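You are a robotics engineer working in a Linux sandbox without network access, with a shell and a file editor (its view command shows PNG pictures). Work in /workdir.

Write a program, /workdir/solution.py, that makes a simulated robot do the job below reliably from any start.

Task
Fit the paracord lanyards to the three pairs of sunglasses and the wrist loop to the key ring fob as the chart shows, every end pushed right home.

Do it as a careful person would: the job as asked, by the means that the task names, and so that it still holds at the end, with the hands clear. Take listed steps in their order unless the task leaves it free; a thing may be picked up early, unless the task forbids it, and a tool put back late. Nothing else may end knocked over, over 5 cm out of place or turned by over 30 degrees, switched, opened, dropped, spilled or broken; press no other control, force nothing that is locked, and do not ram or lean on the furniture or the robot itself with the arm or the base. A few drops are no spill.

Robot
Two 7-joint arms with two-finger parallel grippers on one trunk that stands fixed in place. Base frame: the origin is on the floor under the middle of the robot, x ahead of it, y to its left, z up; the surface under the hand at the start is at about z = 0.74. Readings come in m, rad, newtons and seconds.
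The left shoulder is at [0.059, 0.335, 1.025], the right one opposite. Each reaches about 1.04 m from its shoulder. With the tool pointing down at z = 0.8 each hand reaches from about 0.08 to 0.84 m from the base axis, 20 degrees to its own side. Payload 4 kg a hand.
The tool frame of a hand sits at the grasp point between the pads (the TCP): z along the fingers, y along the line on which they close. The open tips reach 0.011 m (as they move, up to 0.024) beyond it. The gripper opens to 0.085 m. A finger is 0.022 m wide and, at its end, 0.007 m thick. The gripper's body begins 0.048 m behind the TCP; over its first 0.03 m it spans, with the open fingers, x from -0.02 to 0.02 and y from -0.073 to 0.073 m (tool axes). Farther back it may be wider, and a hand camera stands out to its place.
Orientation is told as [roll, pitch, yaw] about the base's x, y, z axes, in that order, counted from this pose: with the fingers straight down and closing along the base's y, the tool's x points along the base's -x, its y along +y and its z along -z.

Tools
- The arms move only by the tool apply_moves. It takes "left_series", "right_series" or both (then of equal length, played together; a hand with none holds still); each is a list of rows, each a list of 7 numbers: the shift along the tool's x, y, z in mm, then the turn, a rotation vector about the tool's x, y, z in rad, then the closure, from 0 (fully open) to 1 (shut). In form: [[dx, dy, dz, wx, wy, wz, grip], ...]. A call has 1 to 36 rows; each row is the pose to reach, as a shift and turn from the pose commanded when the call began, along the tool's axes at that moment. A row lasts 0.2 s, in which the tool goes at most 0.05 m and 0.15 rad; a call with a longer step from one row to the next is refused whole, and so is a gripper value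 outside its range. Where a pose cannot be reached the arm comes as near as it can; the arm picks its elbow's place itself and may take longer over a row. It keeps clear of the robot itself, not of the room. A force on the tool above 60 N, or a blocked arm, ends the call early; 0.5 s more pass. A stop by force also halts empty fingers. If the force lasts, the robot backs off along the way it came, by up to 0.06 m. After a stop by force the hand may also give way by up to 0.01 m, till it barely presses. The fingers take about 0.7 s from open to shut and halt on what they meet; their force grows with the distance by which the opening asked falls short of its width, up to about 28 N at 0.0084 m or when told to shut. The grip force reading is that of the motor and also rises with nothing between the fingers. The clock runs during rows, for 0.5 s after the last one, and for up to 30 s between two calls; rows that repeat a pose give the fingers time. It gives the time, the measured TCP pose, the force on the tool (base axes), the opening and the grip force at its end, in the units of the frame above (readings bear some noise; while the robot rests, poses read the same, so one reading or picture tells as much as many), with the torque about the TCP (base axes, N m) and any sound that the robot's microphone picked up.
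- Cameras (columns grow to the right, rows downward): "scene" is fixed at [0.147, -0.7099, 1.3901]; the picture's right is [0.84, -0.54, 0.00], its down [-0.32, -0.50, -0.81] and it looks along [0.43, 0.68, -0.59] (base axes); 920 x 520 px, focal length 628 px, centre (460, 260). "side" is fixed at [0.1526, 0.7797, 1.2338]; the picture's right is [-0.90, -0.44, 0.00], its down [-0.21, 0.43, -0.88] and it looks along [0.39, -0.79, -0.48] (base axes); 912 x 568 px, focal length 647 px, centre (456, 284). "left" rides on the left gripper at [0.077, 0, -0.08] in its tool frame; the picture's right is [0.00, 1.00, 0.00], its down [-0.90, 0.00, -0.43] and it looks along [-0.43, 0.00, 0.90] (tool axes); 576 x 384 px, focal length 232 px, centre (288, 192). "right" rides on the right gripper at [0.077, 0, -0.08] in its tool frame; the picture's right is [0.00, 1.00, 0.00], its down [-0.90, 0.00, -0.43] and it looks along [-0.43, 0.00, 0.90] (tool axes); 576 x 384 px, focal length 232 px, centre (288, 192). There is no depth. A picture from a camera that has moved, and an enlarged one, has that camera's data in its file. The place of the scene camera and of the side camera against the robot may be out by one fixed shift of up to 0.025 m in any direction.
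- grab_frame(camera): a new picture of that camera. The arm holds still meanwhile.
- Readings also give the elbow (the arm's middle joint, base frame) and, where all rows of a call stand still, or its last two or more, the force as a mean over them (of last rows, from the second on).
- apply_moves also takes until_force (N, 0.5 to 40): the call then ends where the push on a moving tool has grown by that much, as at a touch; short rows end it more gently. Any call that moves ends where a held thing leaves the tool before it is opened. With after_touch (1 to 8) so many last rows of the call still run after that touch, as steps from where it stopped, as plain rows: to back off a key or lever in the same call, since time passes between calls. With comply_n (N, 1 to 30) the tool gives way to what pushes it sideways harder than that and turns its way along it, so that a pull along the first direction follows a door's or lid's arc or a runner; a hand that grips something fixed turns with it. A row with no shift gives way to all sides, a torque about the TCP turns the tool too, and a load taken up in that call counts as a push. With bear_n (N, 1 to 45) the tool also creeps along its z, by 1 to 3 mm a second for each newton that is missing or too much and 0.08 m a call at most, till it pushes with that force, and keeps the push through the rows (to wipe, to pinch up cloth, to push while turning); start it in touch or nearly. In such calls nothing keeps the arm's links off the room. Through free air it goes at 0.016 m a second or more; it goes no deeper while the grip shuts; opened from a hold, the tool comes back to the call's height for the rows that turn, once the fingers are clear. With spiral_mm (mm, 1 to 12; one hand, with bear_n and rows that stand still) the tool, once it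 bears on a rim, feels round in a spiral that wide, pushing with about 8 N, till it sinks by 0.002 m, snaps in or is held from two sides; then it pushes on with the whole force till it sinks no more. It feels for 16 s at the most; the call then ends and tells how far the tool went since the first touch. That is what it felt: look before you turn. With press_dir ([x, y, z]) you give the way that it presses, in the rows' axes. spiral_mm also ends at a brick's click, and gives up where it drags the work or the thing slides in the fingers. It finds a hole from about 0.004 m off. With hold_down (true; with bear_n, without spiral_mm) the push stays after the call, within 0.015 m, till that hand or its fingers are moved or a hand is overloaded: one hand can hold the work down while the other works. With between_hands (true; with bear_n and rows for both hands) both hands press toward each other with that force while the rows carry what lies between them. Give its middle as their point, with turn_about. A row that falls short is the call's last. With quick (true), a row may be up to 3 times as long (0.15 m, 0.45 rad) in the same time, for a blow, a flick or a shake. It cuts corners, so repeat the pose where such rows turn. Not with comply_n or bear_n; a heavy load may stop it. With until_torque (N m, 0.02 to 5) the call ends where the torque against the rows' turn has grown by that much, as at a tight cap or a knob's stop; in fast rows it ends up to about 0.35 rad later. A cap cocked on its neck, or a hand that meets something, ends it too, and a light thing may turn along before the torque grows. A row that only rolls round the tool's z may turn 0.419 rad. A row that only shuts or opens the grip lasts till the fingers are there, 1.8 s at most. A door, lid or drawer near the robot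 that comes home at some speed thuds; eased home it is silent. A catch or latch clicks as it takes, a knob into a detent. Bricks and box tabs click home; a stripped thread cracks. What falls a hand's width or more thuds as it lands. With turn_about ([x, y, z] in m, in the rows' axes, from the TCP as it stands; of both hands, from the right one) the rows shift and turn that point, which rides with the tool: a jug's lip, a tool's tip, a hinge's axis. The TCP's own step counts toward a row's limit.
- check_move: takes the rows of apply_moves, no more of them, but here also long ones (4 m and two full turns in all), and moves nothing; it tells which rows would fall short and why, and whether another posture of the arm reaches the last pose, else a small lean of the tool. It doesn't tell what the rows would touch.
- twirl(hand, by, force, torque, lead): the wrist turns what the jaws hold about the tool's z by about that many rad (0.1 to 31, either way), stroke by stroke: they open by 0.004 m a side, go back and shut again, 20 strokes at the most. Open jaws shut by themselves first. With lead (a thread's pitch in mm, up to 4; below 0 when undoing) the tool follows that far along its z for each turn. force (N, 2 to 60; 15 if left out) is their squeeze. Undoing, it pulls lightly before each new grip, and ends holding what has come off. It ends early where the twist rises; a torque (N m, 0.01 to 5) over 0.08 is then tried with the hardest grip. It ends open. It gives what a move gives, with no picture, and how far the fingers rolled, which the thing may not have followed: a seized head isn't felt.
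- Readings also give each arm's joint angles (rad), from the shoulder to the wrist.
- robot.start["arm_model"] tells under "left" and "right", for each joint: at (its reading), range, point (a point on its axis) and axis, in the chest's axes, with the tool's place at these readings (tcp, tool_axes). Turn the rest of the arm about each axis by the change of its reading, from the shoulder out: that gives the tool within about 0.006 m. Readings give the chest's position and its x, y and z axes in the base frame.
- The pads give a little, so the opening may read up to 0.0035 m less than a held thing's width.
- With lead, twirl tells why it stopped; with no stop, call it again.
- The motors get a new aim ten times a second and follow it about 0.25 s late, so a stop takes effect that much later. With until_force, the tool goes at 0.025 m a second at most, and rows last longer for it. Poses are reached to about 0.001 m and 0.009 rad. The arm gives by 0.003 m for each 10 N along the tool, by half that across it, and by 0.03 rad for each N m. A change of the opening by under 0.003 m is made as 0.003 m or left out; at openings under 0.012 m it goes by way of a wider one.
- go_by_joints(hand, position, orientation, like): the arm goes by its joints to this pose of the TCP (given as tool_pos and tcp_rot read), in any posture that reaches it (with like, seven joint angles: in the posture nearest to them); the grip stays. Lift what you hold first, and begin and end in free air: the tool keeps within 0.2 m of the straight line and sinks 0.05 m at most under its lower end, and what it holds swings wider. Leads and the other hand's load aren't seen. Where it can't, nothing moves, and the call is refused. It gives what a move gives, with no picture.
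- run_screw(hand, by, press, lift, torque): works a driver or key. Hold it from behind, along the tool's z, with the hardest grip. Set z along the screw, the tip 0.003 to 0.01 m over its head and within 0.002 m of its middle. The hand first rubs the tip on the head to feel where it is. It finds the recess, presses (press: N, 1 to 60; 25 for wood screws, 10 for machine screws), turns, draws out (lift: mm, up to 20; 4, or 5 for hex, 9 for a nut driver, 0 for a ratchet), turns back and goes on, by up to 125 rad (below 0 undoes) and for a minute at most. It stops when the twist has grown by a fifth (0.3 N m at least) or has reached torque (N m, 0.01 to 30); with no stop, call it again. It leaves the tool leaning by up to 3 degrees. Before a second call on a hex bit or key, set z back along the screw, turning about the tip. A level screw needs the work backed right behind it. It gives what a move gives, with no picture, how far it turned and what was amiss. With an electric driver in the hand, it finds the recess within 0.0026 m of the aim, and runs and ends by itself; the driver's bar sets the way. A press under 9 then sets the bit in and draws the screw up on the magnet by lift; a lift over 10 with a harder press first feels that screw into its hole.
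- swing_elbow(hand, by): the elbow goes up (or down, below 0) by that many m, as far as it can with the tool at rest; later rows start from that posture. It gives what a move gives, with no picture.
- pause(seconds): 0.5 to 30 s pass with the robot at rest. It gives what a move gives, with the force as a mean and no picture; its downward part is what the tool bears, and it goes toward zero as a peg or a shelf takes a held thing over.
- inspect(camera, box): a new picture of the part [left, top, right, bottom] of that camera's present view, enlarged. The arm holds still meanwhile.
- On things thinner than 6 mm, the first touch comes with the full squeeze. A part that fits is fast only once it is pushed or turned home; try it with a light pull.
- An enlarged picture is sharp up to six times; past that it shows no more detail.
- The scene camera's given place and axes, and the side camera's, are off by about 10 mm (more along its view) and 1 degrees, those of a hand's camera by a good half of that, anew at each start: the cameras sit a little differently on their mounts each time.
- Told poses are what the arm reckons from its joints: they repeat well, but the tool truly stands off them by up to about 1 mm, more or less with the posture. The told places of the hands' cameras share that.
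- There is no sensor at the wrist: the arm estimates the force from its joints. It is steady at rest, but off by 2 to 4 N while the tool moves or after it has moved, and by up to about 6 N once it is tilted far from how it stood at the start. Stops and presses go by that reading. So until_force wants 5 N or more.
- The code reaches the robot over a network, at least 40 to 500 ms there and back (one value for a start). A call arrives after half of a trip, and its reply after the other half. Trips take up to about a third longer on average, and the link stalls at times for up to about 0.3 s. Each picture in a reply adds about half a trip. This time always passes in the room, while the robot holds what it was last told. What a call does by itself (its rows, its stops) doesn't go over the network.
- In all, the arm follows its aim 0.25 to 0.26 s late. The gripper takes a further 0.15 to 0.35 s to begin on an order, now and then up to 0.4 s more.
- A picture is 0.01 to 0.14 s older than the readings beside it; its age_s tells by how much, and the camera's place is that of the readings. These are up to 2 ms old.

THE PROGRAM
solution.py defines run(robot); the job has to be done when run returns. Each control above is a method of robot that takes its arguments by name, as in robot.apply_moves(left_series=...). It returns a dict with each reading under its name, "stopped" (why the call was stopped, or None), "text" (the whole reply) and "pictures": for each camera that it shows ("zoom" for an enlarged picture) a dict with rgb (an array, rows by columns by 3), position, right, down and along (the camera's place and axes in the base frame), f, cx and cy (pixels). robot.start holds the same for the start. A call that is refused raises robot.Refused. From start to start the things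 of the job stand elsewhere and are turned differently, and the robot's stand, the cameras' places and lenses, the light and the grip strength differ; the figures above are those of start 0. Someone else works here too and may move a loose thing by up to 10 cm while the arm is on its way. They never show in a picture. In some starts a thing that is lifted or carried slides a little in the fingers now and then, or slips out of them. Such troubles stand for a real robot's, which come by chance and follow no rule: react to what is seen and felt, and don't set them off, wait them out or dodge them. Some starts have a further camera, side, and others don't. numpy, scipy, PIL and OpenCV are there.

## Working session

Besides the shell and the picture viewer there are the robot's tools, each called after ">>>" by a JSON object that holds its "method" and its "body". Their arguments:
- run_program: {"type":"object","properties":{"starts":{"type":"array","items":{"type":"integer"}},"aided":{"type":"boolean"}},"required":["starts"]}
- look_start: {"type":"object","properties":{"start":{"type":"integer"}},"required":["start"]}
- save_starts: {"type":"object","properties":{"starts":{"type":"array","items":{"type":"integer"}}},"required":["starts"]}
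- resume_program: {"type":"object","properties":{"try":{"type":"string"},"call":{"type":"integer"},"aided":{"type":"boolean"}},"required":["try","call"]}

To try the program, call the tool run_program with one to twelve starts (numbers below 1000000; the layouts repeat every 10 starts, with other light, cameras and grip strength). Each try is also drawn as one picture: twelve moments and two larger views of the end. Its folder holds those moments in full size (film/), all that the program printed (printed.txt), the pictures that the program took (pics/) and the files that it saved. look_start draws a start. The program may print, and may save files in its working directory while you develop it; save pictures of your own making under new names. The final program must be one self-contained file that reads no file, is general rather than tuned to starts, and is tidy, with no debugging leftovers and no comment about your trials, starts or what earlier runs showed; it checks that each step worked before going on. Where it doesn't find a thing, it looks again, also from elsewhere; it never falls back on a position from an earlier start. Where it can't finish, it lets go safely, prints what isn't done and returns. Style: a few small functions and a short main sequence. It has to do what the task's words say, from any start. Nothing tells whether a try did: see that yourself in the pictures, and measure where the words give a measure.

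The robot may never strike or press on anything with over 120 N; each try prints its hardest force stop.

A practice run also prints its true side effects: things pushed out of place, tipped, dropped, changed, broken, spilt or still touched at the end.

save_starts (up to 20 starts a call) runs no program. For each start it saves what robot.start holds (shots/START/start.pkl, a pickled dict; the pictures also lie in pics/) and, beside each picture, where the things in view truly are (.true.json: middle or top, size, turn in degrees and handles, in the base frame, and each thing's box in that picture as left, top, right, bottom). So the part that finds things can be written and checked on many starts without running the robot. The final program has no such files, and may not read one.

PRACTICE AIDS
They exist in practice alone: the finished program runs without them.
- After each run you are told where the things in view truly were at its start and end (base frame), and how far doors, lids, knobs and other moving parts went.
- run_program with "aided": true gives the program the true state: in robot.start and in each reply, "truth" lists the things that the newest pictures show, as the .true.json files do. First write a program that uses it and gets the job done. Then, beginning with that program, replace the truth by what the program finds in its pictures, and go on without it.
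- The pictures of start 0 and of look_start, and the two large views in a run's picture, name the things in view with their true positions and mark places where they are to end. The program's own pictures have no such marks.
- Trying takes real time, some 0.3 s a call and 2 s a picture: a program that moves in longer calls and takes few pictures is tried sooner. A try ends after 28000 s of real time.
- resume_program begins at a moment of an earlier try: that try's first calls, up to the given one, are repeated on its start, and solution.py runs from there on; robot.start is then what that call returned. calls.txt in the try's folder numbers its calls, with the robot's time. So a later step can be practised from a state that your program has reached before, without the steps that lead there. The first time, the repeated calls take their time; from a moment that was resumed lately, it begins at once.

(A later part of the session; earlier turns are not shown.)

```bash
cd /workdir && ls && wc -l src/* && cat build.sh && cat src/a_core.py src/b_cal.py
```

```text
ba.py
base.py
build.sh
colors.py
geo.py
lib.py
mont.py
pics
runs
shots
solution.py
src
start0
t_cal.py
t_chroma.py
t_ends.py
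t_ends2.py
t_ends3.py
t_len.py
t_rack.py
t_rack2.py
t_rack3.py
t_show.py
t_targets.py
v
x.py
x_lay.py
  144 src/a_core.py
   47 src/b_cal.py
  139 src/c_ends.py
   37 src/d_targets.py
  102 src/e_hand.py
   52 src/f_setup.py
  358 src/g_work.py
   82 src/z_debug.py
  961 total
#!/bin/bash
cd /workdir
cat src/[a-y]_*.py > solution.py
[ "$1" = final ] || cat src/z_debug.py >> solution.py
python3 -c "import ast;ast.parse(open('solution.py').read())" && wc -l solution.py
"""Fit the lanyards to three pairs of sunglasses and the wrist loop to the key ring fob."""
from dataclasses import dataclass

import cv2
import numpy as np
from scipy.optimize import least_squares
from scipy.spatial.transform import Rotation

UP = np.array([0.0, 0.0, 1.0])
TABLE_Z = 0.74
# The rack's frame: origin on the table under the middle of the blue block's face,
# x the way the ends are pushed on, y to the left.
NEST_Y = {"orange": 0.148, "blue": 0.0, "green": -0.148, "yellow": -0.254}
BLOCK = (0.022, 0.042, 0.016)
BOARD_Z, HOLE_Z, TIP_Z = 0.012, 0.020, 0.040
HOLE_Y, TIP_Y, TIP_X = 0.0125, 0.056, -0.009
BOARD_Y = {1: 0.22, -1: -0.286}
CAMERA = np.array([0.077, 0.0, -0.08])
FINGER = 0.0237
OPEN = 0.018
CLEAR_Z = 0.11
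CORD = {"orange": 0.272, "blue": 0.272, "green": 0.272, "yellow": 0.25}
LEANS = (0.0, -0.1, -0.2, -0.3, -0.4, -0.5)
HOLD = {"plug": 0.0045, "sleeve": 0.013}
GAP = 0.006
# Hue and its spread in degrees, and the least saturation.
HUES = {"orange": (10, 11, 0.62), "yellow": (49, 11, 0.58), "green": (110, 30, 0.35),
        "blue": (224, 20, 0.38), "wood": (30, 16, 0.35)}


class Trouble(Exception):
    """A step did not work."""


def wrap(angle):
    return (angle + np.pi) % (2 * np.pi) - np.pi


def heading(yaw):
    return np.array([np.cos(yaw), np.sin(yaw), 0.0])


@dataclass
class Frame:
    """A level frame: a place, and a turn about the vertical."""
    origin: np.ndarray
    yaw: float

    def at(self, x, y=0.0, z=0.0):
        x, y, z = (np.asarray(v, float)[..., None] for v in (x, y, z))
        return self.origin + x * heading(self.yaw) + y * heading(self.yaw + np.pi / 2) + z * UP

    def local(self, points):
        return (points - self.origin) @ np.column_stack([heading(self.yaw), heading(self.yaw + np.pi / 2), UP])

    def shifted(self, x, y=0.0, z=0.0, turn=0.0):
        return Frame(self.at(x, y, z), self.yaw + turn)


# ---------------------------------------------------------------- pictures

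class View:
    """A picture and its camera, corrected by the error of the camera's mount."""

    def __init__(self, picture, mount):
        told = np.column_stack([picture["right"], picture["down"], picture["along"]])
        self.picture = picture
        self.rgb = picture["rgb"]
        self.position = picture["position"] + told @ mount[:3]
        self.axes = told @ Rotation.from_rotvec(mount[3:]).as_matrix()
        self.f = picture["f"]
        self.centre = np.array([picture["cx"], picture["cy"]]) - 0.5

    def project(self, points):
        seen = (points - self.position) @ self.axes
        return self.centre + self.f * seen[..., :2] / np.maximum(seen[..., 2:], 1e-6)

    def rays(self, pixels):
        slopes = (np.asarray(pixels, float) - self.centre) / self.f
        rays = np.concatenate([slopes, np.ones_like(slopes[..., :1])], -1) @ self.axes.T
        return rays / np.linalg.norm(rays, axis=-1, keepdims=True)

    def on_level(self, pixels, z):
        rays = self.rays(pixels)
        return self.position + rays * (z - self.position[2]) / rays[..., 2:]

    def sample(self, points):
        """The colours at a grid of points, and which of them the picture shows above the fingers."""
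        pixels = self.project(points).astype(np.float32)
        height, width = self.rgb.shape[:2]
        lowest = min(height - 1, self.centre[1] + 0.13 * self.f)
        shown = ((pixels >= 0) & (pixels <= [width - 1, lowest])).all(-1)
        colours = cv2.remap(self.rgb.astype(np.float32), pixels, None, cv2.INTER_LINEAR,
                            borderMode=cv2.BORDER_REPLICATE)
        return colours, shown


def grid(frame, x_span, y_span, pitch):
    """Points in the frame's plane; rows run along its x and columns along its y."""
    xs = np.arange(x_span[0], x_span[1] + pitch / 2, pitch)
    ys = np.arange(y_span[0], y_span[1] + pitch / 2, pitch)
    return frame.at(xs[:, None], ys[None, :])


def colour_cast(rgb):
    """The camera's colour for grey, taken from the pale mat that fills much of the picture."""
    pixels = rgb[:220:2, ::2].reshape(-1, 3).astype(np.float32) + 1
    pale = pixels[(pixels.min(1) > 0.62 * pixels.max(1)) & (pixels.min(1) > 70)]
    return np.median(pale / pale.mean(1, keepdims=True), 0) if len(pale) else np.ones(3, np.float32)


def ramp(values, low, high):
    return np.clip((values - low) / (high - low), 0, 1)


def tint(image, colour, paler=0.0):
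    """How much each pixel of a white-balanced image has this colour, from 0 to 1."""
    hue, saturation, value = cv2.split(cv2.cvtColor(image / np.float32(255), cv2.COLOR_RGB2HSV))
    middle, spread, least = HUES[colour]
    off = np.abs((hue - middle + 180) % 360 - 180)
    return ramp(off, 1.2 * spread, 0.7 * spread) * ramp(saturation + paler, least - 0.1, least + 0.1) * ramp(value, 0.08, 0.18)


def peak(scores):
    return np.unravel_index(np.argmax(scores), scores.shape)


def spot_rack(view, cast):
    """The rack's frame, from the row of coloured blocks on its wooden board, or None."""
    pitch, best, rack = 0.002, 0.45, None
    for yaw in np.radians(np.arange(-12, 12.1, 1.0)):
        points = grid(Frame(UP * (TABLE_Z + BOARD_Z + BLOCK[2]), yaw), (0.25, 0.85), (-0.45, 0.45), pitch)
        image = view.sample(points)[0] / cast
        blocks = []
        for colour in ("orange", "blue", "green"):
            shade = tint(image, colour, paler=0.15)
            block = cv2.blur(shade, (21, 11)) - cv2.blur(shade, (41, 21))
            blocks.append(np.roll(block, -round(NEST_Y[colour] / pitch), 1) / 0.75)
        board = np.roll(cv2.blur(tint(image, "wood", paler=0.08), (201, 25)), -25, 0)
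        score = (np.mean(blocks, 0) + np.min(blocks, 0)) / 2 * ramp(board, 0.1, 0.3)
        if score.max() > best:
            best = score.max()
            rack = Frame(points[peak(score)], yaw).shifted(-BLOCK[0] / 2, 0, -BOARD_Z - BLOCK[2])
    return rack


# ---------------------------------------------------------------- calibration

def features(view, frame):
    """Upright SIFT features of the view's top-down picture: their pixels, rough places and descriptions."""
    pitch, half = 0.0007, 0.2
    colours, shown = view.sample(grid(frame, (-half, half), (-half, half), pitch))
    grey = cv2.createCLAHE(2.0, (6, 6)).apply(cv2.cvtColor(colours, cv2.COLOR_RGB2GRAY).astype(np.uint8))
    sift = cv2.SIFT_create(1500, contrastThreshold=0.015, enable_precise_upscale=True)
    found = sift.detect(grey, cv2.erode(shown.astype(np.uint8), np.ones((15, 15), np.uint8)))
    upright = {key.pt: cv2.KeyPoint(*key.pt, key.size, 0, key.response, key.octave) for key in found}
    keys, descriptions = sift.compute(grey, list(upright.values()))
    if len(keys) < 10:
        raise Trouble("the camera shows too little to calibrate it")
    spots = np.array([key.pt for key in keys]) * pitch - half
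    places = frame.at(spots[:, 1], spots[:, 0])
    return view.project(places), places, descriptions


def matches(one, other):
    """The pixels of the features that two views share."""
    near = np.linalg.norm(one[1][:, None] - other[1][None], axis=2) < 0.04
    pairs = cv2.BFMatcher().knnMatch(one[2], other[2], k=2, mask=near.astype(np.uint8))
    good = [pair[0] for pair in pairs if len(pair) == 2 and pair[0].distance < 0.7 * pair[1].distance]
    return one[0][[m.queryIdx for m in good]], other[0][[m.trainIdx for m in good]]


def solve_mount(pictures, frame):
    """The error of the camera's mount that makes the rays to shared features meet."""
    found = [features(View(picture, np.zeros(6)), frame) for picture in pictures]
    shared = [(i, j, *matches(found[i], found[j])) for i in range(len(found)) for j in range(i)]

    def misses(mount):
        views, gaps = [View(picture, mount) for picture in pictures], []
        for i, j, pixels_i, pixels_j in shared:
            rays_i, rays_j = views[i].rays(pixels_i), views[j].rays(pixels_j)
            base = views[j].position - views[i].position
            spread = np.hypot(*(np.linalg.norm(np.cross(rays, base), axis=1) for rays in (rays_i, rays_j)))
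            gaps.append(views[i].f * np.cross(rays_i, rays_j) @ base / spread)
        return np.concatenate(gaps)

    mount = np.zeros(6)
    for scale in (3.0, 1.0, 0.3):
        fit = least_squares(misses, mount, loss="cauchy", f_scale=scale, x_scale=0.01)
        mount = fit.x
    return mount, np.count_nonzero(np.abs(fit.fun) < 0.5)
```

```bash
cd /workdir && cat src/c_ends.py src/d_targets.py
```

```text
# ---------------------------------------------------------------- finding the cords' ends

RADIUS = 0.006
# The outline of an end, from where the cord enters it: distance along it, and radius.
OUTLINE = {"plug": [(0, 0.004), (0.0047, 0.006), (0.0212, 0.006), (0.0214, 0.0028), (0.028, 0.0028), (0.030, 0.0018)],
           "sleeve": [(0, 0.004), (0.007, 0.006), (0.033, 0.006)]}
LENGTH = {"plug": 0.030, "sleeve": 0.033}


@dataclass
class End:
    """A plug or sleeve. Its frame lies where the cord enters it, and points away from the cord."""
    frame: Frame
    colour: str
    kind: str
    score: float


class Plan:
    """A picture seen from straight above, at one height."""
    PITCH = 0.0005

    def __init__(self, view, cast, z):
        height, width = view.rgb.shape[:2]
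        lowest = min(height, view.centre[1] + 0.13 * view.f)
        corners = view.on_level([(0, 0), (width, 0), (0, lowest), (width, lowest)], z)
        self.view, self.corner, far = view, corners.min(0), corners.max(0)
        self.points = grid(Frame(self.corner, 0.0), (0, far[0] - self.corner[0]), (0, far[1] - self.corner[1]), self.PITCH)
        colours, self.shown = view.sample(self.points)
        self.image = cv2.GaussianBlur(colours / cast, (0, 0), 0.6)
        self.log = np.log(self.image + 12)
        brightest, dullest = self.image.max(2), self.image.min(2)
        pale = ramp(dullest / (brightest + 1), 0.55, 0.7)
        level = np.percentile(brightest[self.shown & (pale > 0.5)], 65) if (pale[self.shown] > 0.5).any() else 160
        # A plug may be no brighter than the mat, but its grey is always cooler.
        self.cool = 2.5 * self.log[..., 2] - 1.5 * self.log[..., 0]
        around = cv2.medianBlur(np.clip(36 * self.cool, 0, 255).astype(np.uint8), 91) / 36
        self.body = {"plug": pale * ramp(self.cool - around, 0.02, 0.14), "sleeve": ramp(brightest / level, 0.48, 0.34)}
        self.cords = {colour: cv2.morphologyEx(tint(self.image, colour), cv2.MORPH_TOPHAT, np.ones((29, 29))) * self.shown
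                      for colour in NEST_Y}
        self.any_cord = np.max(list(self.cords.values()), 0)
        self.clutter = np.maximum(self.any_cord, cv2.morphologyEx(self.body["sleeve"], cv2.MORPH_TOPHAT, np.ones((45, 45))))

    def read(self, layer, points):
        """The layer's values at these points of the base frame; zero outside."""
        cells = ((points - self.corner)[..., 1::-1] / self.PITCH).astype(np.float32)
        flat = cells.reshape(-1, cells.shape[-2], 2)
        values = np.concatenate([cv2.remap(layer.astype(np.float32, copy=False), flat[k:k + 30000], None, cv2.INTER_LINEAR)
                                 for k in range(0, len(flat), 30000)])
        return values.reshape(cells.shape[:-1] + layer.shape[2:])


def placed(origins, yaws, shape):
    """The points of a flat shape, laid down at each of these origins with its yaw."""
    cos, sin = np.cos(yaws)[:, None], np.sin(yaws)[:, None]
    x, y = np.asarray(shape, float).T
    return origins[:, None] + np.stack([cos * x - sin * y, sin * x + cos * y, 0 * cos * x], -1)


def patch(xs, ys):
    return [(x, y) for x in xs for y in ys]


def cord_stops(plan, colour):
    """Frames where a cord of this colour stops short."""
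    cord = plan.cords[colour]
    solid = (cord > 0.5).astype(np.uint8)
    rim = plan.points[(solid > cv2.erode(solid, np.ones((2, 2), np.uint8)))][::2]
    if not len(rim):
        return []
    yaws = np.tile(np.radians(np.arange(0, 360, 15)), len(rim))
    origins = np.repeat(rim, 24, 0)
    behind = plan.read(cord, placed(origins, yaws, patch(-0.001 * np.arange(1, 10, 2), [-0.001, 0.001]))).mean(1)
    ahead = plan.read(cord, placed(origins, yaws, patch([0.002, 0.005, 0.009], [-0.003, 0, 0.003]))).mean(1)
    scores, stops = behind - 2.5 * ahead, []
    while scores.max() > 0.55 and len(stops) < 25:
        best = scores.argmax()
        stops.append(Frame(origins[best], yaws[best]))
        same = (np.linalg.norm(origins - origins[best], axis=1) < 0.007) & (np.abs(wrap(yaws - yaws[best])) < 1.0)
        scores[same] = 0
    return stops


def outline_score(plan, origins, yaws, colour, kind):
    """How well an end of this kind, at each of these poses, explains the picture."""
    sight = Frame(origins.mean(0), yaws.mean()).local(plan.view.position)
    slant, widen = abs(sight[0] / sight[2]), np.hypot(1, sight[1] / sight[2])
    along = np.linspace(0.002, LENGTH[kind] - 0.002, 14)
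    along = along[np.abs(along - 0.0213) > 0.001 + RADIUS * slant] if kind == "plug" else along
    radius = np.interp(along, *zip(*OUTLINE[kind])) * widen
    front = LENGTH[kind] + OUTLINE[kind][-1][1] * slant
    rim = np.vstack([np.c_[along, radius], np.c_[along, -radius], patch([front], [-0.001, -0.0003, 0.0003, 0.001])])
    outward = 0.001 * np.array([(0, 1)] * len(along) + [(0, -1)] * len(along) + [(1, 0)] * 4)
    inner, outer = placed(origins, yaws, rim - outward), placed(origins, yaws, rim + outward)
    if kind == "plug":
        edge = np.tanh((plan.read(plan.cool, inner) - plan.read(plan.cool, outer)) / 0.1)
        edge += (0.4 - edge) * plan.read(plan.any_cord, outer)
    else:
        edge = np.tanh((plan.read(plan.log, outer) - plan.read(plan.log, inner)).max(2) / 0.6)
    inside = placed(origins, yaws, patch(np.linspace(0.002, LENGTH[kind] - 0.011, 6), [-0.0025, 0, 0.0025]))
    hidden = 0.002 * slant if sight[0] > 0 else 0.0
    cord = placed(origins, yaws, patch(-0.001 * np.array([1, 2, 4]) - hidden, [-0.0012, 0.0012]))
    whole = plan.read(plan.shown, placed(origins, yaws, rim)).min(1)
    filled = ramp(plan.read(plan.body[kind], inside).mean(1), 0.3, 0.9)
    return edge.mean(1) * filled * ramp(plan.read(plan.cords[colour], cord).mean(1), 0.1, 0.75) * whole


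def best_pose(score, frame, stages):
    """Search coarse to fine round a frame. A stage gives the span and the number of steps for shift and for turn."""
    for shift, shifts, turn, turns in stages:
        offsets = np.linspace(-shift, shift, shifts)
        x, y, spin = (v.ravel() for v in np.meshgrid(offsets, offsets, np.linspace(-turn, turn, turns)))
        origins, yaws = frame.at(x, y), frame.yaw + spin
        scores = score(origins, yaws)
        frame = Frame(origins[scores.argmax()], yaws[scores.argmax()])
        if scores.max() < 0.1:
            break
    return frame, scores.max()


def fit_end(plan, frame, colour, kind):
    stages = [(0.002, 5, 0.5, 11), (0.001, 5, 0.2, 11), (0.0005, 5, 0.075, 11)]
    frame, score = best_pose(lambda *poses: outline_score(plan, *poses, colour, kind), frame, stages)
    return End(frame, colour, kind, score)


def distinct(ends):
    kept = []
    for end in sorted(ends, key=lambda end: -end.score):
        if all(np.linalg.norm(end.frame.at(0.012) - other.frame.at(0.012)) > 0.009 for other in kept):
            kept.append(end)
    return kept


def find_ends(plan, least=0.6):
    fits = [fit_end(plan, stop, colour, kind) for colour in NEST_Y for stop in cord_stops(plan, colour) for kind in OUTLINE]
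    return distinct(end for end in fits if end.score > least)


# ---------------------------------------------------------------- finding the blocks and the arms' tips

def find_block(plan, colour, yaw):
    """The frame at the top of a block's or the fob's face, from its sides and its far edge, or None."""
    shade = tint(plan.image, colour, paler=0.12) * plan.shown
    solid = cv2.blur(shade, (60, 36))

    def along_rim(origins, yaws, margin):
        depth, half = BLOCK[0] + margin, BLOCK[1] / 2 + margin
        rim = patch(np.linspace(0.003, 0.018, 8), [-half, half]) + patch([depth], np.linspace(-0.017, 0.017, 16))
        return plan.read(shade, placed(origins, yaws, rim)).mean(1)

    def score(*poses):
        return sum(along_rim(*poses, -margin) - along_rim(*poses, margin) for margin in (0.0004, 0.0012)) / 2

    guess = Frame(plan.points[peak(solid)], yaw).shifted(-BLOCK[0] / 2)
    frame, best = best_pose(score, guess, [(0.009, 19, 0.7, 29), (0.001, 9, 0.05, 11), (0.0003, 7, 0.015, 7)])
    return frame if solid.max() > 0.6 and best > 0.4 else None


def find_tip(plan, guess):
    """The frame at the tip of a sunglasses' arm, where a narrow stripe ends, or None."""
    def stripe(origins, yaws, along, inner, outer):
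        colours = [plan.read(plan.log, placed(origins, yaws, patch(along, [y]))) for y in (-outer, -inner, inner, outer)]
        steps = [np.linalg.norm(colours[k] - colours[k + 1], axis=2) for k in (0, 2)]
        return np.sqrt(np.minimum(*steps)).mean(1)

    def score(*poses):
        shaft = np.linspace(0.004, 0.016, 7)
        return (stripe(*poses, shaft, 0.0012, 0.0038) + stripe(*poses, shaft, 0.002, 0.003)
                + stripe(*poses, [0.0005, 0.0015, 0.0025], 0.0004, 0.003)
                - stripe(*poses, [-0.0007, -0.0015, -0.003, -0.005], 0.0004, 0.003)) / 3

    frame, best = best_pose(score, guess, [(0.012, 31, 0.08, 3), (0.001, 7, 0.04, 5), (0.0003, 5, 0.015, 3)])
    return frame if best > 0.4 else None
```

```bash
cd /workdir && cat src/e_hand.py src/f_setup.py
```

```text
# ---------------------------------------------------------------- the hands

def tool_axes(roll, pitch, yaw):
    return Rotation.from_euler("xyz", [roll, pitch, yaw]).as_matrix() @ np.diag([-1.0, 1.0, -1.0])


class Hand:
    """One arm with its gripper and camera. A pose is x, y, z, roll, pitch and an unwrapped yaw."""

    def __init__(self, robot, side):
        self.robot, self.side = robot, side
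        self.out = 1 if side == "left" else -1
        self.shoulder = np.array(robot.start["chest position"]) + [0.059, 0.335 * self.out, 0]
        self.reply = robot.start
        self.pose = np.array([*self.read("tool_pos"), *self.read("tcp_rot")])
        self.opening = OPEN
        self.mount = np.zeros(6)
        self.rack = None
        self.first_picture, self.first_pose = robot.start["pictures"][side], self.pose.copy()
        self.cast = colour_cast(self.first_picture["rgb"])

    def read(self, name):
        return np.array(self.reply[f"{self.side}_{name}"])

    @property
    def place(self):
        return self.pose[:3]

    def wrist_yaw(self, yaw):
        """The same heading, within the range that this wrist turns through."""
        return self.out * ((self.out * yaw + 0.5) % (2 * np.pi) - 0.5)

    def reaches(self, place, yaw, pitch=0.0):
        wrist = place - 0.31 * tool_axes(0, pitch, yaw)[:, 2]
        return np.linalg.norm(wrist - self.shoulder) < 0.695

    def play(self, poses, **options):
        axes = tool_axes(*self.pose[3:])
        rows = [[*(1000 * axes.T @ (pose[:3] - self.place)),
                 *Rotation.from_matrix(axes.T @ tool_axes(*pose[3:])).as_rotvec(),
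                 1 - self.opening / 0.085] for pose in poses]
        self.reply = self.robot.apply_moves(**{f"{self.side}_series": np.array(rows).tolist()}, **options)
        turn_left = wrap(poses[-1][3:] - self.read("tcp_rot"))
        self.pose = np.array([*self.read("tool_pos"), *(poses[-1][3:] - turn_left)])
        return not (self.reply["stopped"] or np.abs(turn_left).max() > 0.06 or "out of reach" in self.reply["text"])

    def move(self, place, yaw=None, roll=0.0, pitch=0.0, step=0.035, rest=0, **options):
        """Go in a straight line; tells whether the hand got there."""
        goal = np.array([*place, roll, pitch, self.pose[5] if yaw is None else yaw])
        turn = np.linalg.norm(goal[3:] - self.pose[3:])
        count = int(max(1, np.ceil(np.linalg.norm(goal[:3] - self.place) / step), np.ceil(turn / 0.13)))
        poses = [*np.linspace(self.pose, goal, count + 1)[1:], *[goal] * rest]
        batch = 20 if turn > 2.5 else 36
        return all(self.play(poses[k:k + batch], **options) for k in range(0, len(poses), batch))

    def shift(self, offset, **options):
        return self.move(self.place + offset, None, *self.pose[3:5], **options)

    def grip(self, opening):
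        self.opening = opening
        self.play([self.pose])

    def travel(self, place, yaw, roll=0.0, pitch=0.0):
        """Go above the things on the table, and round the chart that stands behind the rack."""
        start, goal = self.rack.local(self.place), self.rack.local(place)
        if start[2] < CLEAR_Z:
            self.shift((CLEAR_Z - start[2]) * UP)
        (near, _), (far, far_yaw) = sorted([(start, self.pose[5]), (goal, yaw)], key=lambda pair: pair[0][0])
        if far[0] > 0.1:
            self.move(self.rack.at(min(near[0], 0.05), far[1], max(near[2], CLEAR_Z)), far_yaw)
        return self.move(place, yaw, roll, pitch, rest=1)

    def hover(self, spot, height, back, roll=0.0, leans=LEANS):
        """Bring the camera this high over a spot and this far behind it, leaning as far as the reach needs."""
        for pitch in leans:
            place = spot.origin + tool_axes(roll, pitch, spot.yaw) @ ([back, 0, -height] - CAMERA)
            if self.reaches(place, spot.yaw, pitch):
                break
        return self.travel(place, spot.yaw, roll, pitch)

    def look(self, at=None, zoom=1.0):
        """A new picture, enlarged round a point if one is given."""
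        if at is None:
            return View(self.robot.grab_frame(camera=self.side)["pictures"][self.side], self.mount)
        as_at_first = self.first_pose[:3] + tool_axes(*self.first_pose[3:]) @ tool_axes(*self.pose[3:]).T @ (at - self.place)
        whole = View(self.first_picture, self.mount)
        full = np.array(whole.rgb.shape[1::-1])
        size = (full / zoom).round()
        corner = np.clip(whole.project(as_at_first) - size / 2, 0, full - size).round()
        box = [int(v) for v in (*corner, *(corner + size))]
        return View(self.robot.inspect(camera=self.side, box=box)["pictures"]["zoom"], self.mount)

    def study(self, spot, height=0.17, back=0.05, zoom=2.5, leans=LEANS):
        """The plan of what lies round a spot, at the spot's level."""
        self.hover(spot, height, back, leans=leans)
        return Plan(self.look(spot.origin, zoom), self.cast, spot.origin[2])

    def park(self):
        place = np.array([0.45, 0.36 * self.out, 1.05])
        return self.travel(place, 0.0) if self.rack else self.move(place, 0.0)


# ---------------------------------------------------------------- getting to know the rack

def find_rack(hands):
    """Look from high up till both hands see the rack at one place."""
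    for x, y in ((0.55, 0.12), (0.48, 0.05), (0.58, 0.22), (0.42, 0.18)):
        found = []
        for hand in hands:
            hand.move(np.array([x, y * hand.out, 1.08]), 0.0, rest=1)
            found.append(spot_rack(hand.look(), hand.cast))
            hand.park()
        if all(found) and np.linalg.norm(found[0].origin - found[1].origin) < 0.05:
            return found
    raise Trouble("the rack is not in sight")


def calibrate(hand):
    """Find the error of the camera's mount from several views of the rack's end."""
    centre, pictures = hand.rack.shifted(0.02, BOARD_Y[hand.out] - 0.04 * hand.out), []
    for x, y, height, roll, turn in ((0, 0, 0.24, 0, 0), (-0.06, -0.07, 0.21, 0, 0), (-0.02, 0.07, 0.27, 0, 0),
                                     (0, 0, 0.25, -0.4, 0), (0, 0, 0.24, 0, 1.57), (0, 0, 0.24, 0, 3.14)):
        hand.hover(centre.shifted(x, y * hand.out, 0, turn * hand.out), height, 0.05, roll * hand.out)
        pictures.append(hand.look().picture)
    hand.mount, agreeing = solve_mount(pictures, centre)
    if agreeing < 60:
        raise Trouble(f"the {hand.side} camera could not be calibrated")


def see_block(hand, colour):
    """The frame at the top of a block's face, or the fob's."""
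    nest = hand.rack.shifted(BLOCK[0] / 2, NEST_Y[colour], BOARD_Z + BLOCK[2])
    for ahead, height, zoom in ((0, 0.17, 2.5), (0.03, 0.24, 2.0), (0.0, 0.30, 1.5)):
        block = find_block(hand.study(nest.shifted(ahead), height, zoom=zoom), colour, nest.yaw)
        if block:
            return block
    raise Trouble(f"the {colour} block is not in sight")


def measure_rack(hand):
    """Set the rack's frame right: its level by touching the table, its place by two blocks."""
    spots = [hand.rack.shifted(x, y * hand.out) for y in (0.08, 0.14, 0.02) for x in (-0.08, -0.11, -0.05)]
    survey = Survey(hand, [(-0.08, 0.08 * hand.out)])
    spot = min(spots, key=survey.crowding)
    hand.travel(spot.at(0, 0, 0.06), spot.yaw)
    if hand.shift(-0.06 * UP, step=0.002, until_force=6):
        raise Trouble("the table is not where it should be")
    hand.rack.origin[2] = hand.place[2] - FINGER
    colour = "orange" if hand.out > 0 else "green"
    blue, other = see_block(hand, "blue").origin, see_block(hand, colour).origin
    across = (other - blue) * hand.out
    hand.rack = Frame(other, np.arctan2(-across[0], across[1])).shifted(0, -NEST_Y[colour], -BOARD_Z - BLOCK[2])
```

```bash
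cd /workdir && cat src/g_work.py src/z_debug.py
```

```text
# ---------------------------------------------------------------- choosing what to take

@dataclass(frozen=True)
class Socket:
    """A hole or an arm's tip, with the kind of end that it takes, on the left (1) or the right (-1) of its nest."""
    colour: str
    kind: str
    side: int

    def frame(self, rack):
        x, y, z = (0, HOLE_Y, HOLE_Z) if self.kind == "plug" else (TIP_X, TIP_Y, TIP_Z)
        return rack.shifted(x, NEST_Y[self.colour] + self.side * y, z)

    def __str__(self):
        return f"{'left' if self.side > 0 else 'right'} {self.colour} {self.kind}"


def inside(rack, points, x_span, y_span):
    """Whether any of the points lies over this part of the rack's frame."""
    x, y, _ = rack.local(points).T
    return np.any((x > x_span[0]) & (x < x_span[1]) & (y > y_span[0]) & (y < y_span[1]))


class Survey:
    """What pictures of several spots show of the table: loose ends, cords and free room."""

    def __init__(self, hand, spots):
        self.hand, self.plans, self.ends = hand, [], []
        self.add(spots)

    def add(self, spots):
        rack = self.hand.rack
        for x, y in spots:
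            plan = self.hand.study(rack.shifted(x, y, RADIUS), 0.28, zoom=2, leans=LEANS[4:] if x > 0.15 else LEANS)
            loose = [end for end in find_ends(plan)
                     if not inside(rack, end.frame.at([0.015, 0.03]), (0.001, 0.05), (BOARD_Y[-1], BOARD_Y[1]))]
            self.plans.append(plan)
            self.ends = distinct(self.ends + loose)

    def cord(self, colour, points):
        return np.max([plan.read(plan.cords[colour], points) for plan in self.plans], 0)

    def crowding(self, frame, own=None, inner=0.0, outer=0.03):
        """The share of two strips beside the frame's origin that other things take up."""
        ys = np.linspace(inner, outer, 8)
        points = frame.at(np.linspace(-0.012, 0.012, 13)[:, None], np.r_[ys, -ys][None])
        taken = np.max([plan.read(plan.clutter, points) for plan in self.plans], 0) > 0.7
        for end in self.ends:
            if end is not own:
                x, y, _ = end.frame.local(points).transpose(2, 0, 1)
                taken |= (x > 0) & (x < LENGTH[end.kind]) & (np.abs(y) < RADIUS)
        return taken.mean()

    def follow(self, colour, stop):
        """Frames along a cord, 4 mm apart, going backward from a place where it stops."""
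        turns, path = np.linspace(-0.45, 0.45, 19), [stop.shifted(0, turn=np.pi)]
        probe, gap = patch([0.002, 0.004, 0.007, 0.010], [-0.001, 0.001]), 0
        while len(path) < 70 and gap < 4:
            here = path[-1]
            scores = self.cord(colour, placed(np.tile(here.origin, (len(turns), 1)), here.yaw + turns, probe)).mean(1)
            best = np.argmax(scores - 0.5 * turns ** 2)
            gap = gap + 1 if scores[best] < 0.35 else 0
            path.append(here.shifted(0, turn=turns[best]).shifted(0.004))
        return path[:len(path) - gap]


def hand_fits(rack, grip):
    """Whether a hand that grips here stays off the board, the sunglasses and the chart."""
    def part(xs, ys):
        return grip.at(*np.transpose(patch(xs, ys)))

    return not (inside(rack, part([-0.012, 0.012], [-0.017, 0, 0.017]), (-0.004, 0.17), (BOARD_Y[-1], BOARD_Y[1]))
                or inside(rack, part([-0.014, 0.014], [-0.035, 0, 0.035]), (-0.011, 0.17), (-0.208, 0.208))
                or inside(rack, part([-0.014, 0.014], [-0.043, 0.043]), (0.04, 0.17), (-0.222, 0.222))
                or inside(rack, part([-0.105, -0.03, 0.04], [-0.075, 0, 0.075]), (0.17, 1), (-0.295, 0.23)))


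def grip_frame(end):
    return end.frame.shifted(HOLD[end.kind])


def pickable(hand, survey, end):
    grip = grip_frame(end)
    return (hand.reaches(grip.at(0, 0, 0.1), grip.yaw) and hand_fits(hand.rack, grip)
            and survey.crowding(grip, end, 0.009, 0.017) < 0.02)


@dataclass
class Pinch:
    """A place to pinch a cord. Its frame points along the cord, away from an end that lies `way` behind it."""
    frame: Frame
    way: float
    yaw: float
    pitch: float
    cost: float


def pinches(hand, survey, colour, ends):
    """The free places on and near these ends; without ends, those on any loose cord of the colour."""
    places = [(end.frame.shifted(x, turn=np.pi), -x, end) for end in ends for x in (0.012, 0.018, 0.024)]
    for stop in [end.frame for end in ends] or [stop for plan in survey.plans for stop in cord_stops(plan, colour)]:
        path = survey.follow(colour, stop)
        for k in range(4, min(len(path) - 3, 36)):
            chord = path[k + 3].origin - path[k - 3].origin
            if (hand.rack.local(path[k].origin)[1] - NEST_Y[colour]) * hand.out > 0.03:
                places.append((Frame(path[k].origin, np.arctan2(chord[1], chord[0])), 0.004 * k, None))
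    for frame, way, end in places:
        crowding = survey.crowding(frame, end, 0.009 if end else 0.006, 0.018)
        for yaw in (frame.yaw, frame.yaw + np.pi):
            leans = [pitch for pitch in LEANS if hand.reaches(frame.at(0, 0, 0.1), yaw, pitch)]
            if leans and crowding < 0.1 and hand_fits(hand.rack, Frame(frame.origin, yaw)):
                cost = 5 * crowding + survey.crowding(frame, end, 0.018, 0.03) / 5 + way - leans[0] / 2
                yield Pinch(frame, way, hand.wrist_yaw(yaw), leans[0], cost + abs(hand.rack.local(frame.origin)[0]) / 3)


def landing_spot(hand, survey, y):
    """A free spot in front of the rack, outward of this y, for a cord's trailing end; it points outward."""
    def cost(offset):
        spot = hand.rack.shifted(offset[0], y + offset[1] * hand.out, turn=hand.out * np.pi / 2)
        crowding = sum(survey.crowding(spot.shifted(x)) for x in (-0.025, 0, 0.025))
        return crowding + abs(offset[0] + 0.075) + 0.5 * abs(offset[1] - 0.17), spot

    offsets = patch(np.arange(-0.115, -0.05, 0.01), np.arange(0.10, 0.225, 0.01))
    return min(map(cost, offsets), key=lambda pair: pair[0])[1]


# ---------------------------------------------------------------- handling the cords

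def take_end(hand, seen):
    """Look closely at an end and grip it. Gives the height of the tool over the end's axis."""
    spot = grip_frame(seen)
    plan = hand.study(Frame(spot.origin, hand.wrist_yaw(spot.yaw)), 0.18, CAMERA[0], zoom=3, leans=[0.0])
    same = [end for end in find_ends(plan) if (end.colour, end.kind) == (seen.colour, seen.kind)
            and np.linalg.norm(end.frame.origin - seen.frame.origin) < 0.008]
    if not same:
        raise Trouble(f"the {seen.colour} {seen.kind} is no longer where it lay")
    grip = grip_frame(same[0])
    hand.move(grip.at(0, 0, 0.06), hand.pose[5] + wrap(grip.yaw - hand.pose[5]))
    if not hand.move(grip.at(0, 0, FINGER - 0.004), step=0.005, rest=1, until_force=8):
        raise Trouble(f"something is in the way at the {seen.colour} {seen.kind}")
    hand.grip(0)
    check_hold(hand)
    return hand.place[2] - grip.origin[2]


def check_hold(hand):
    if abs(hand.read("width") - 2 * RADIUS) > 0.002:
        raise Trouble("the end is not between the fingers")


def take_cord(hand, choices):
    """Pinch a cord at the best of these places, with the finger tips just off the table."""
    pinch = min(choices, key=lambda pinch: pinch.cost, default=None)
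    if not pinch:
        raise Trouble("no cord lies where it can be taken")
    place = pinch.frame.origin - FINGER * tool_axes(0, pinch.pitch, pinch.yaw)[:, 2] - RADIUS * UP
    hand.travel(place + 0.08 * UP, pinch.yaw, 0, pinch.pitch)
    hand.move(place + 0.012 * UP, None, 0, pinch.pitch, step=0.005, until_force=8)
    if not hand.reply["stopped"]:
        hand.shift(-0.016 * UP, step=0.001, until_force=6)
    hand.shift(0.001 * UP)
    hand.grip(0)
    if not 0.0015 < hand.read("width") < 2 * RADIUS + 0.002:
        raise Trouble("the cord is not between the fingers")
    return pinch


def lay_out(hand, landing, length, yaw, leaves):
    """Lift a cord clear of the others, and sweep it down so that its other end falls flat on the landing spot.

    The hand does it at this yaw, where this length of cord leaves it in the direction `leaves`.
    """
    rack, hang = hand.rack, length + 0.035
    x, y, _ = rack.local(hand.place)
    hand.shift(0.08 * UP)
    while not hand.reaches(rack.at(x, y, hang + 0.045), 0.0):
        x -= 0.01
    hand.move(rack.at(x, y, hang + 0.045))
    over = Frame(landing.origin - 0.018 * heading(leaves), landing.yaw)
    hand.move(rack.at(rack.local(over.origin)[0], y, hang + 0.045))
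    hand.move(over.at(0.03, 0, hang + 0.045), yaw, rest=5)
    for along, height in ((0, 1), (0.39, 0.91), (0.65, 0.75), (0.72, 0.55)):
        hand.move(over.at(0.03 - along * hang, 0, height * hang), step=0.02)


def let_go(hand):
    hand.grip(OPEN)
    hand.shift(0.04 * UP, step=0.015)


def put_down(hand):
    """Lay what the hand holds on the table in front of the rack, and rise."""
    if hand.opening < OPEN and hand.read("width") > 0.0015:
        x, y, z = hand.rack.local(hand.place)
        spot = hand.rack.shifted(np.clip(x, -0.11, -0.065), y)
        hand.move(spot.at(0, 0, max(z, 0.05)), step=0.015)
        hand.move(spot.at(0, 0, 0.05), step=0.02)
        hand.move(spot.at(0, 0, FINGER + 0.002), step=0.005, until_force=8)
    let_go(hand)


def fetch_cord(hand, survey, colour, landing):
    """Take a cord whose ends do not lie free, and lay it out straight in front of the rack."""
    ends = [end for end in survey.ends if end.colour == colour]
    pinch = take_cord(hand, [*pinches(hand, survey, colour, ends)] or pinches(hand, survey, colour, []))
    yaw = hand.wrist_yaw(landing.yaw + pinch.yaw - pinch.frame.yaw)
    lay_out(hand, landing, CORD[colour] - pinch.way, yaw, landing.yaw)
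    put_down(hand)


def draw_end(hand, survey, colour, ends, anchor):
    """Draw the free end of a half-fitted cord along after the cord, to where there is room round it."""
    def goal(pinch):
        return Frame(pinch.frame.at(pinch.way + 0.015), pinch.yaw)

    def slackens(pinch):
        return np.linalg.norm(goal(pinch).origin - anchor) < np.linalg.norm(pinch.frame.origin - anchor)

    pinch = take_cord(hand, [pinch for pinch in pinches(hand, survey, colour, ends)
                             if pinch.way > 0 and slackens(pinch) and hand_fits(hand.rack, goal(pinch))])
    hand.shift(0.012 * UP)
    hand.shift(goal(pinch).origin - pinch.frame.origin, step=0.01)
    let_go(hand)


def push_home(hand, start, kind):
    """Push the held end on till it stands firm; it is home if it snapped."""
    if not hand.move(start.origin, start.yaw, step=0.005, rest=1, until_force=8):
        raise Trouble(f"something is in the way of the {kind}")
    check_hold(hand)
    hand.shift(0.042 * heading(start.yaw), step=0.0012, until_force=20)
    if "snap" not in hand.reply["text"]:
        if kind == "plug":
            let_go(hand)
        else:
            hand.move(start.origin, step=0.005)
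        raise Trouble(f"the {kind} did not snap home")
    let_go(hand)


# ---------------------------------------------------------------- the fob

def seat_block(hand, colour):
    """See that a block or the fob sits in its cradle, whose stops take the push of the plugs."""
    cradle = hand.rack.shifted(0, NEST_Y[colour], BOARD_Z + BLOCK[2])
    for sideways in (0, 0.001, -0.001, 0.002, -0.002, 0, 0):
        block = see_block(hand, colour)
        if np.linalg.norm(block.origin - cradle.origin) < 0.003 and abs(wrap(block.yaw - cradle.yaw)) < 0.07:
            return block
        grip, turn = np.array([BLOCK[0] / 2, 0, FINGER - 0.005]), hand.out * np.pi / 2
        hand.opening = 0.032
        hand.travel(block.at(*grip) + 0.04 * UP, block.yaw + turn)
        hand.move(block.at(*grip), step=0.005, rest=1, until_force=8)
        hand.grip(0)
        if abs(hand.read("width") - BLOCK[0]) < 0.003:
            hand.shift(0.018 * UP, step=0.01)
            hand.move(cradle.at(*grip + [0, sideways, 0.018]), cradle.yaw + turn, step=0.01, rest=1)
            hand.shift(-0.022 * UP, step=0.001, until_force=7)
        hand.grip(0.032)
        hand.shift(0.04 * UP, step=0.015)
        hand.opening = OPEN
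    raise Trouble(f"the {colour} block does not go into its cradle")


# ---------------------------------------------------------------- the job

def see_socket(hand, socket):
    """The frame to aim an end at: an arm's tip, or a hole's mouth, a little high to clear the cradle's lip."""
    nominal = socket.frame(hand.rack)
    if socket.kind == "plug":
        return seat_block(hand, socket.colour).shifted(0, socket.side * HOLE_Y, 0.0015 - BLOCK[2] / 2)
    for height, back in ((0.17, 0.06), (0.21, 0.09)):
        tip = find_tip(hand.study(nominal, height, back, zoom=3), nominal)
        if tip:
            return Frame(tip.origin, nominal.yaw)
    raise Trouble(f"the tip for the {socket} is not in sight")


def fit_first_end(hand, sockets):
    """Take a loose cord by one end and push that home. Gives its socket and where the other end came down."""
    rack, colour, pile = hand.rack, sockets[0].colour, BOARD_Y[hand.out] + 0.1 * hand.out
    survey = Survey(hand, [(-0.08, pile - 0.22 * hand.out), (-0.08, pile), (0.1, pile)])
    choices = [(end, socket) for end in survey.ends for socket in sockets
               if (end.colour, end.kind) == (colour, socket.kind) and pickable(hand, survey, end)]
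    if not choices:
        survey.add([(0.26, pile)])
        fetch_cord(hand, survey, colour, landing_spot(hand, survey, NEST_Y[colour]))
        return None
    end, socket = min(choices, key=lambda choice: np.linalg.norm(choice[0].frame.origin - choice[1].frame(rack).origin)
                      + 0.15 * sockets.index(choice[1]))
    mouth = see_socket(hand, socket)
    landing = landing_spot(hand, survey, rack.local(mouth.origin)[1])
    start = mouth.shifted(HOLD[end.kind] - LENGTH[end.kind] - GAP, 0, take_end(hand, end))
    lay_out(hand, landing, CORD[colour], rack.yaw, rack.yaw + np.pi)
    hand.move(start.at(-0.01, 0, 0.02), step=0.02)
    push_home(hand, start, end.kind)
    return socket, landing


def fit_second_end(hand, socket, first, landing):
    """Push the free end of a half-fitted cord home."""
    rack, anchor = hand.rack, first.frame(hand.rack).origin
    survey = Survey(hand, [rack.local((landing.origin + anchor) / 2)[:2] * [0, 1] + [-0.08, 0.03 * hand.out]])
    ends = [end for end in survey.ends if (end.colour, end.kind) == (socket.colour, socket.kind)]
    ends = sorted(ends, key=lambda end: np.linalg.norm(end.frame.origin - landing.origin))[:1]
    if not (ends and pickable(hand, survey, ends[0])):
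        draw_end(hand, survey, socket.colour, ends, anchor)
        return None
    mouth = see_socket(hand, socket)
    start = mouth.shifted(HOLD[socket.kind] - LENGTH[socket.kind] - GAP, 0, take_end(hand, ends[0]))
    hand.shift(0.05 * UP, step=0.015)
    hand.move(start.at(-0.01, 0, 0.02), start.yaw, step=0.015)
    push_home(hand, start, socket.kind)
    return socket


def persist(step, hand, *arguments):
    """Repeat a step till it gives its result, letting go safely after each failure."""
    for _ in range(4):
        try:
            result = step(hand, *arguments)
            if result:
                return result
        except Trouble as trouble:
            print(f"{hand.side} hand: {trouble}")
            put_down(hand)
    raise Trouble("too many tries")


def cords_of(hand):
    """The pairs of sockets that this hand fits, from the middle of the rack outward."""
    out = hand.out
    for colour in ("blue", "orange") if out > 0 else ("green",):
        yield [Socket(colour, "sleeve", -out), Socket(colour, "plug", -out)]
        yield [Socket(colour, "plug", out), Socket(colour, "sleeve", out)]
    if out < 0:
        yield [Socket("yellow", "plug", -out), Socket("yellow", "plug", out)]


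def run(robot):
    hands = [Hand(robot, "left"), Hand(robot, "right")]
    for hand in hands:
        hand.park()
    for hand, rack in zip(hands, find_rack(hands)):
        hand.rack = rack
        try:
            calibrate(hand)
            measure_rack(hand)
            if hand.out < 0:
                seat_block(hand, "yellow")
            for sockets in cords_of(hand):
                first, landing = persist(fit_first_end, hand, sockets)
                persist(fit_second_end, hand, sockets[1 - sockets.index(first)], first, landing)
        except Trouble as trouble:
            print("Not done:", trouble)
        hand.park()


# ================= development only
import pickle, time, sys
np.set_printoptions(precision=1, suppress=True, linewidth=200)
LOG = open('log.txt', 'w')
STATE = {'pic': 0, 'call': 0}
def log(*a): print(*a, file=LOG, flush=True)
_print = print
def print(*a, **k):
    _print(*a, **k)
    if 'file' not in k: _print('!!', *a, file=LOG, flush=True)
def loc(hand, p): return (hand.rack.local(p) if hand.rack else p) * 1000
_play = Hand.play
def play(self, poses, **o):
    t0 = self.reply['t']; ok = _play(self, poses, **o); STATE['call'] += 1
    extra = [l for l in self.reply['text'].split('\n') if not l.startswith(('left', 'right', 'chest', 't:'))]
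    extra = [e.replace('the force on the tool changed by as much as was asked', 'FORCE').split('; the commanded')[0] for e in extra]
    if not ok or o or extra or np.linalg.norm(poses[-1][:3] - self.place) > 0.004:
        log(f"   c{STATE['call']} t{self.reply['t']:.0f} {sys._getframe(2).f_code.co_name[:6]}", self.side[0], loc(self, self.place), 'err', loc(self, poses[-1][:3]) - loc(self, self.place), f"yaw{self.pose[5]:.2f} w{self.read('width')*1000:.1f} F", self.read('force'), '' if ok else f"NOT OK q={self.read('joint angles')}", *extra)
    return ok
Hand.play = play
_look = Hand.look
def look(self, *a, **k):
    v = _look(self, *a, **k); STATE['call'] += 1; STATE['pic'] += 1; v.n = STATE['call']
    return v
Hand.look = look
_study = Hand.study
def study(self, spot, *a, **k):
    p = _study(self, spot, *a, **k)
    cv2.imwrite(f"d{p.view.n:03d}_{sys._getframe(1).f_code.co_name.strip('<>')}.jpg", p.view.rgb[..., ::-1], [1, 92])
    META[p.view.n] = ({k: v for k, v in p.view.picture.items() if k != 'rgb'}, self.mount, self.cast, spot.origin[2], (self.rack.origin.copy(), self.rack.yaw))
    pickle.dump(META, open('meta.pkl', 'wb'))
    return p
META = {}
Hand.study = study
def show(hand, r):
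    if isinstance(r, Frame): return f"F{loc(hand, r.origin)}{np.degrees(wrap(r.yaw - hand.rack.yaw)):.0f}"
    if isinstance(r, End): return f"{r.colour[0]}{r.kind[0]}{loc(hand, r.frame.origin)[:2].round().astype(int)}{np.degrees(wrap(r.frame.yaw - hand.rack.yaw)):.0f}/{r.score:.2f}"
    if isinstance(r, Pinch): return f'P({show(hand, r.frame)} s{r.way*1000:.0f} p{r.pitch} c{r.cost:.2f})'
    if isinstance(r, list) and len(r) > 3: return f'{len(r)} items'
    if isinstance(r, (tuple, list)): return '(' + ', '.join(show(hand, x) for x in r) + ')'
    if isinstance(r, float): return f'{r * 1000:.1f}'
    if isinstance(r, np.ndarray): return str(loc(hand, r))
    return str(r) if not isinstance(r, Survey) else 'survey'
def traced(name):
    f = globals()[name]
    def g(hand, *a, **k):
        log(f"c{STATE['call']} > {name}", show(hand, a))
        r = f(hand, *a, **k)
        if r is not None: log(f"c{STATE['call']} < {name}", show(hand, r))
        if name in ('calibrate', 'measure_rack'): log('mount', hand.mount * 1000, 'rack', hand.rack.origin * 1000, np.degrees(hand.rack.yaw))
        return r
    globals()[name] = g
for n in ('calibrate', 'measure_rack', 'see_socket', 'take_end', 'lay_out', 'push_home', 'put_down', 'seat_fob', 'fit_first_end', 'fit_second_end', 'fetch_cord', 'draw_end', 'take_cord', 'seat_block', 'is_home'):
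    if n in globals(): traced(n)
_add = Survey.add
def add(self, spots):
    _add(self, spots); hand = self.hand
    log('survey', [p.view.n for p in self.plans], *[show(hand, e) + f"c{self.crowding(grip_frame(e), e, 0.009, 0.017):.2f}" + ('' if pickable(hand, self, e) else 'X') for e in self.ends])
Survey.add = add
def inhand(hand, tag):
    STATE['call'] += 1
    cv2.imwrite(f"h{STATE['call']:03d}_{tag}.jpg", hand.robot.inspect(camera=hand.side, box=[228, 210, 348, 290])['pictures']['zoom']['rgb'][..., ::-1])
_ch = check_hold
def check_hold(hand):
    inhand(hand, sys._getframe(1).f_code.co_name); _ch(hand)
HANDS = []
_hinit = Hand.__init__
def hinit(self, *a): _hinit(self, *a); HANDS.append(self)
Hand.__init__ = hinit
_run = run
def run(robot):
    t0 = time.process_time()
    _run(robot)
    ims = []
    for h in HANDS:
        if not h.rack: continue
        h.hover(h.rack.shifted(0.0, 0.14 if h.out > 0 else -0.2), 0.33, 0.05)
        ims.append(h.look(h.rack.at(0.0, 0.14 if h.out > 0 else -0.2), 1.6).rgb[..., ::-1]); h.park()
    cv2.imwrite('end.jpg', np.hstack(ims[::-1]))
    log('cpu', time.process_time() - t0)
```

```bash
cd /workdir && ./build.sh
```

```text
961 solution.py
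```

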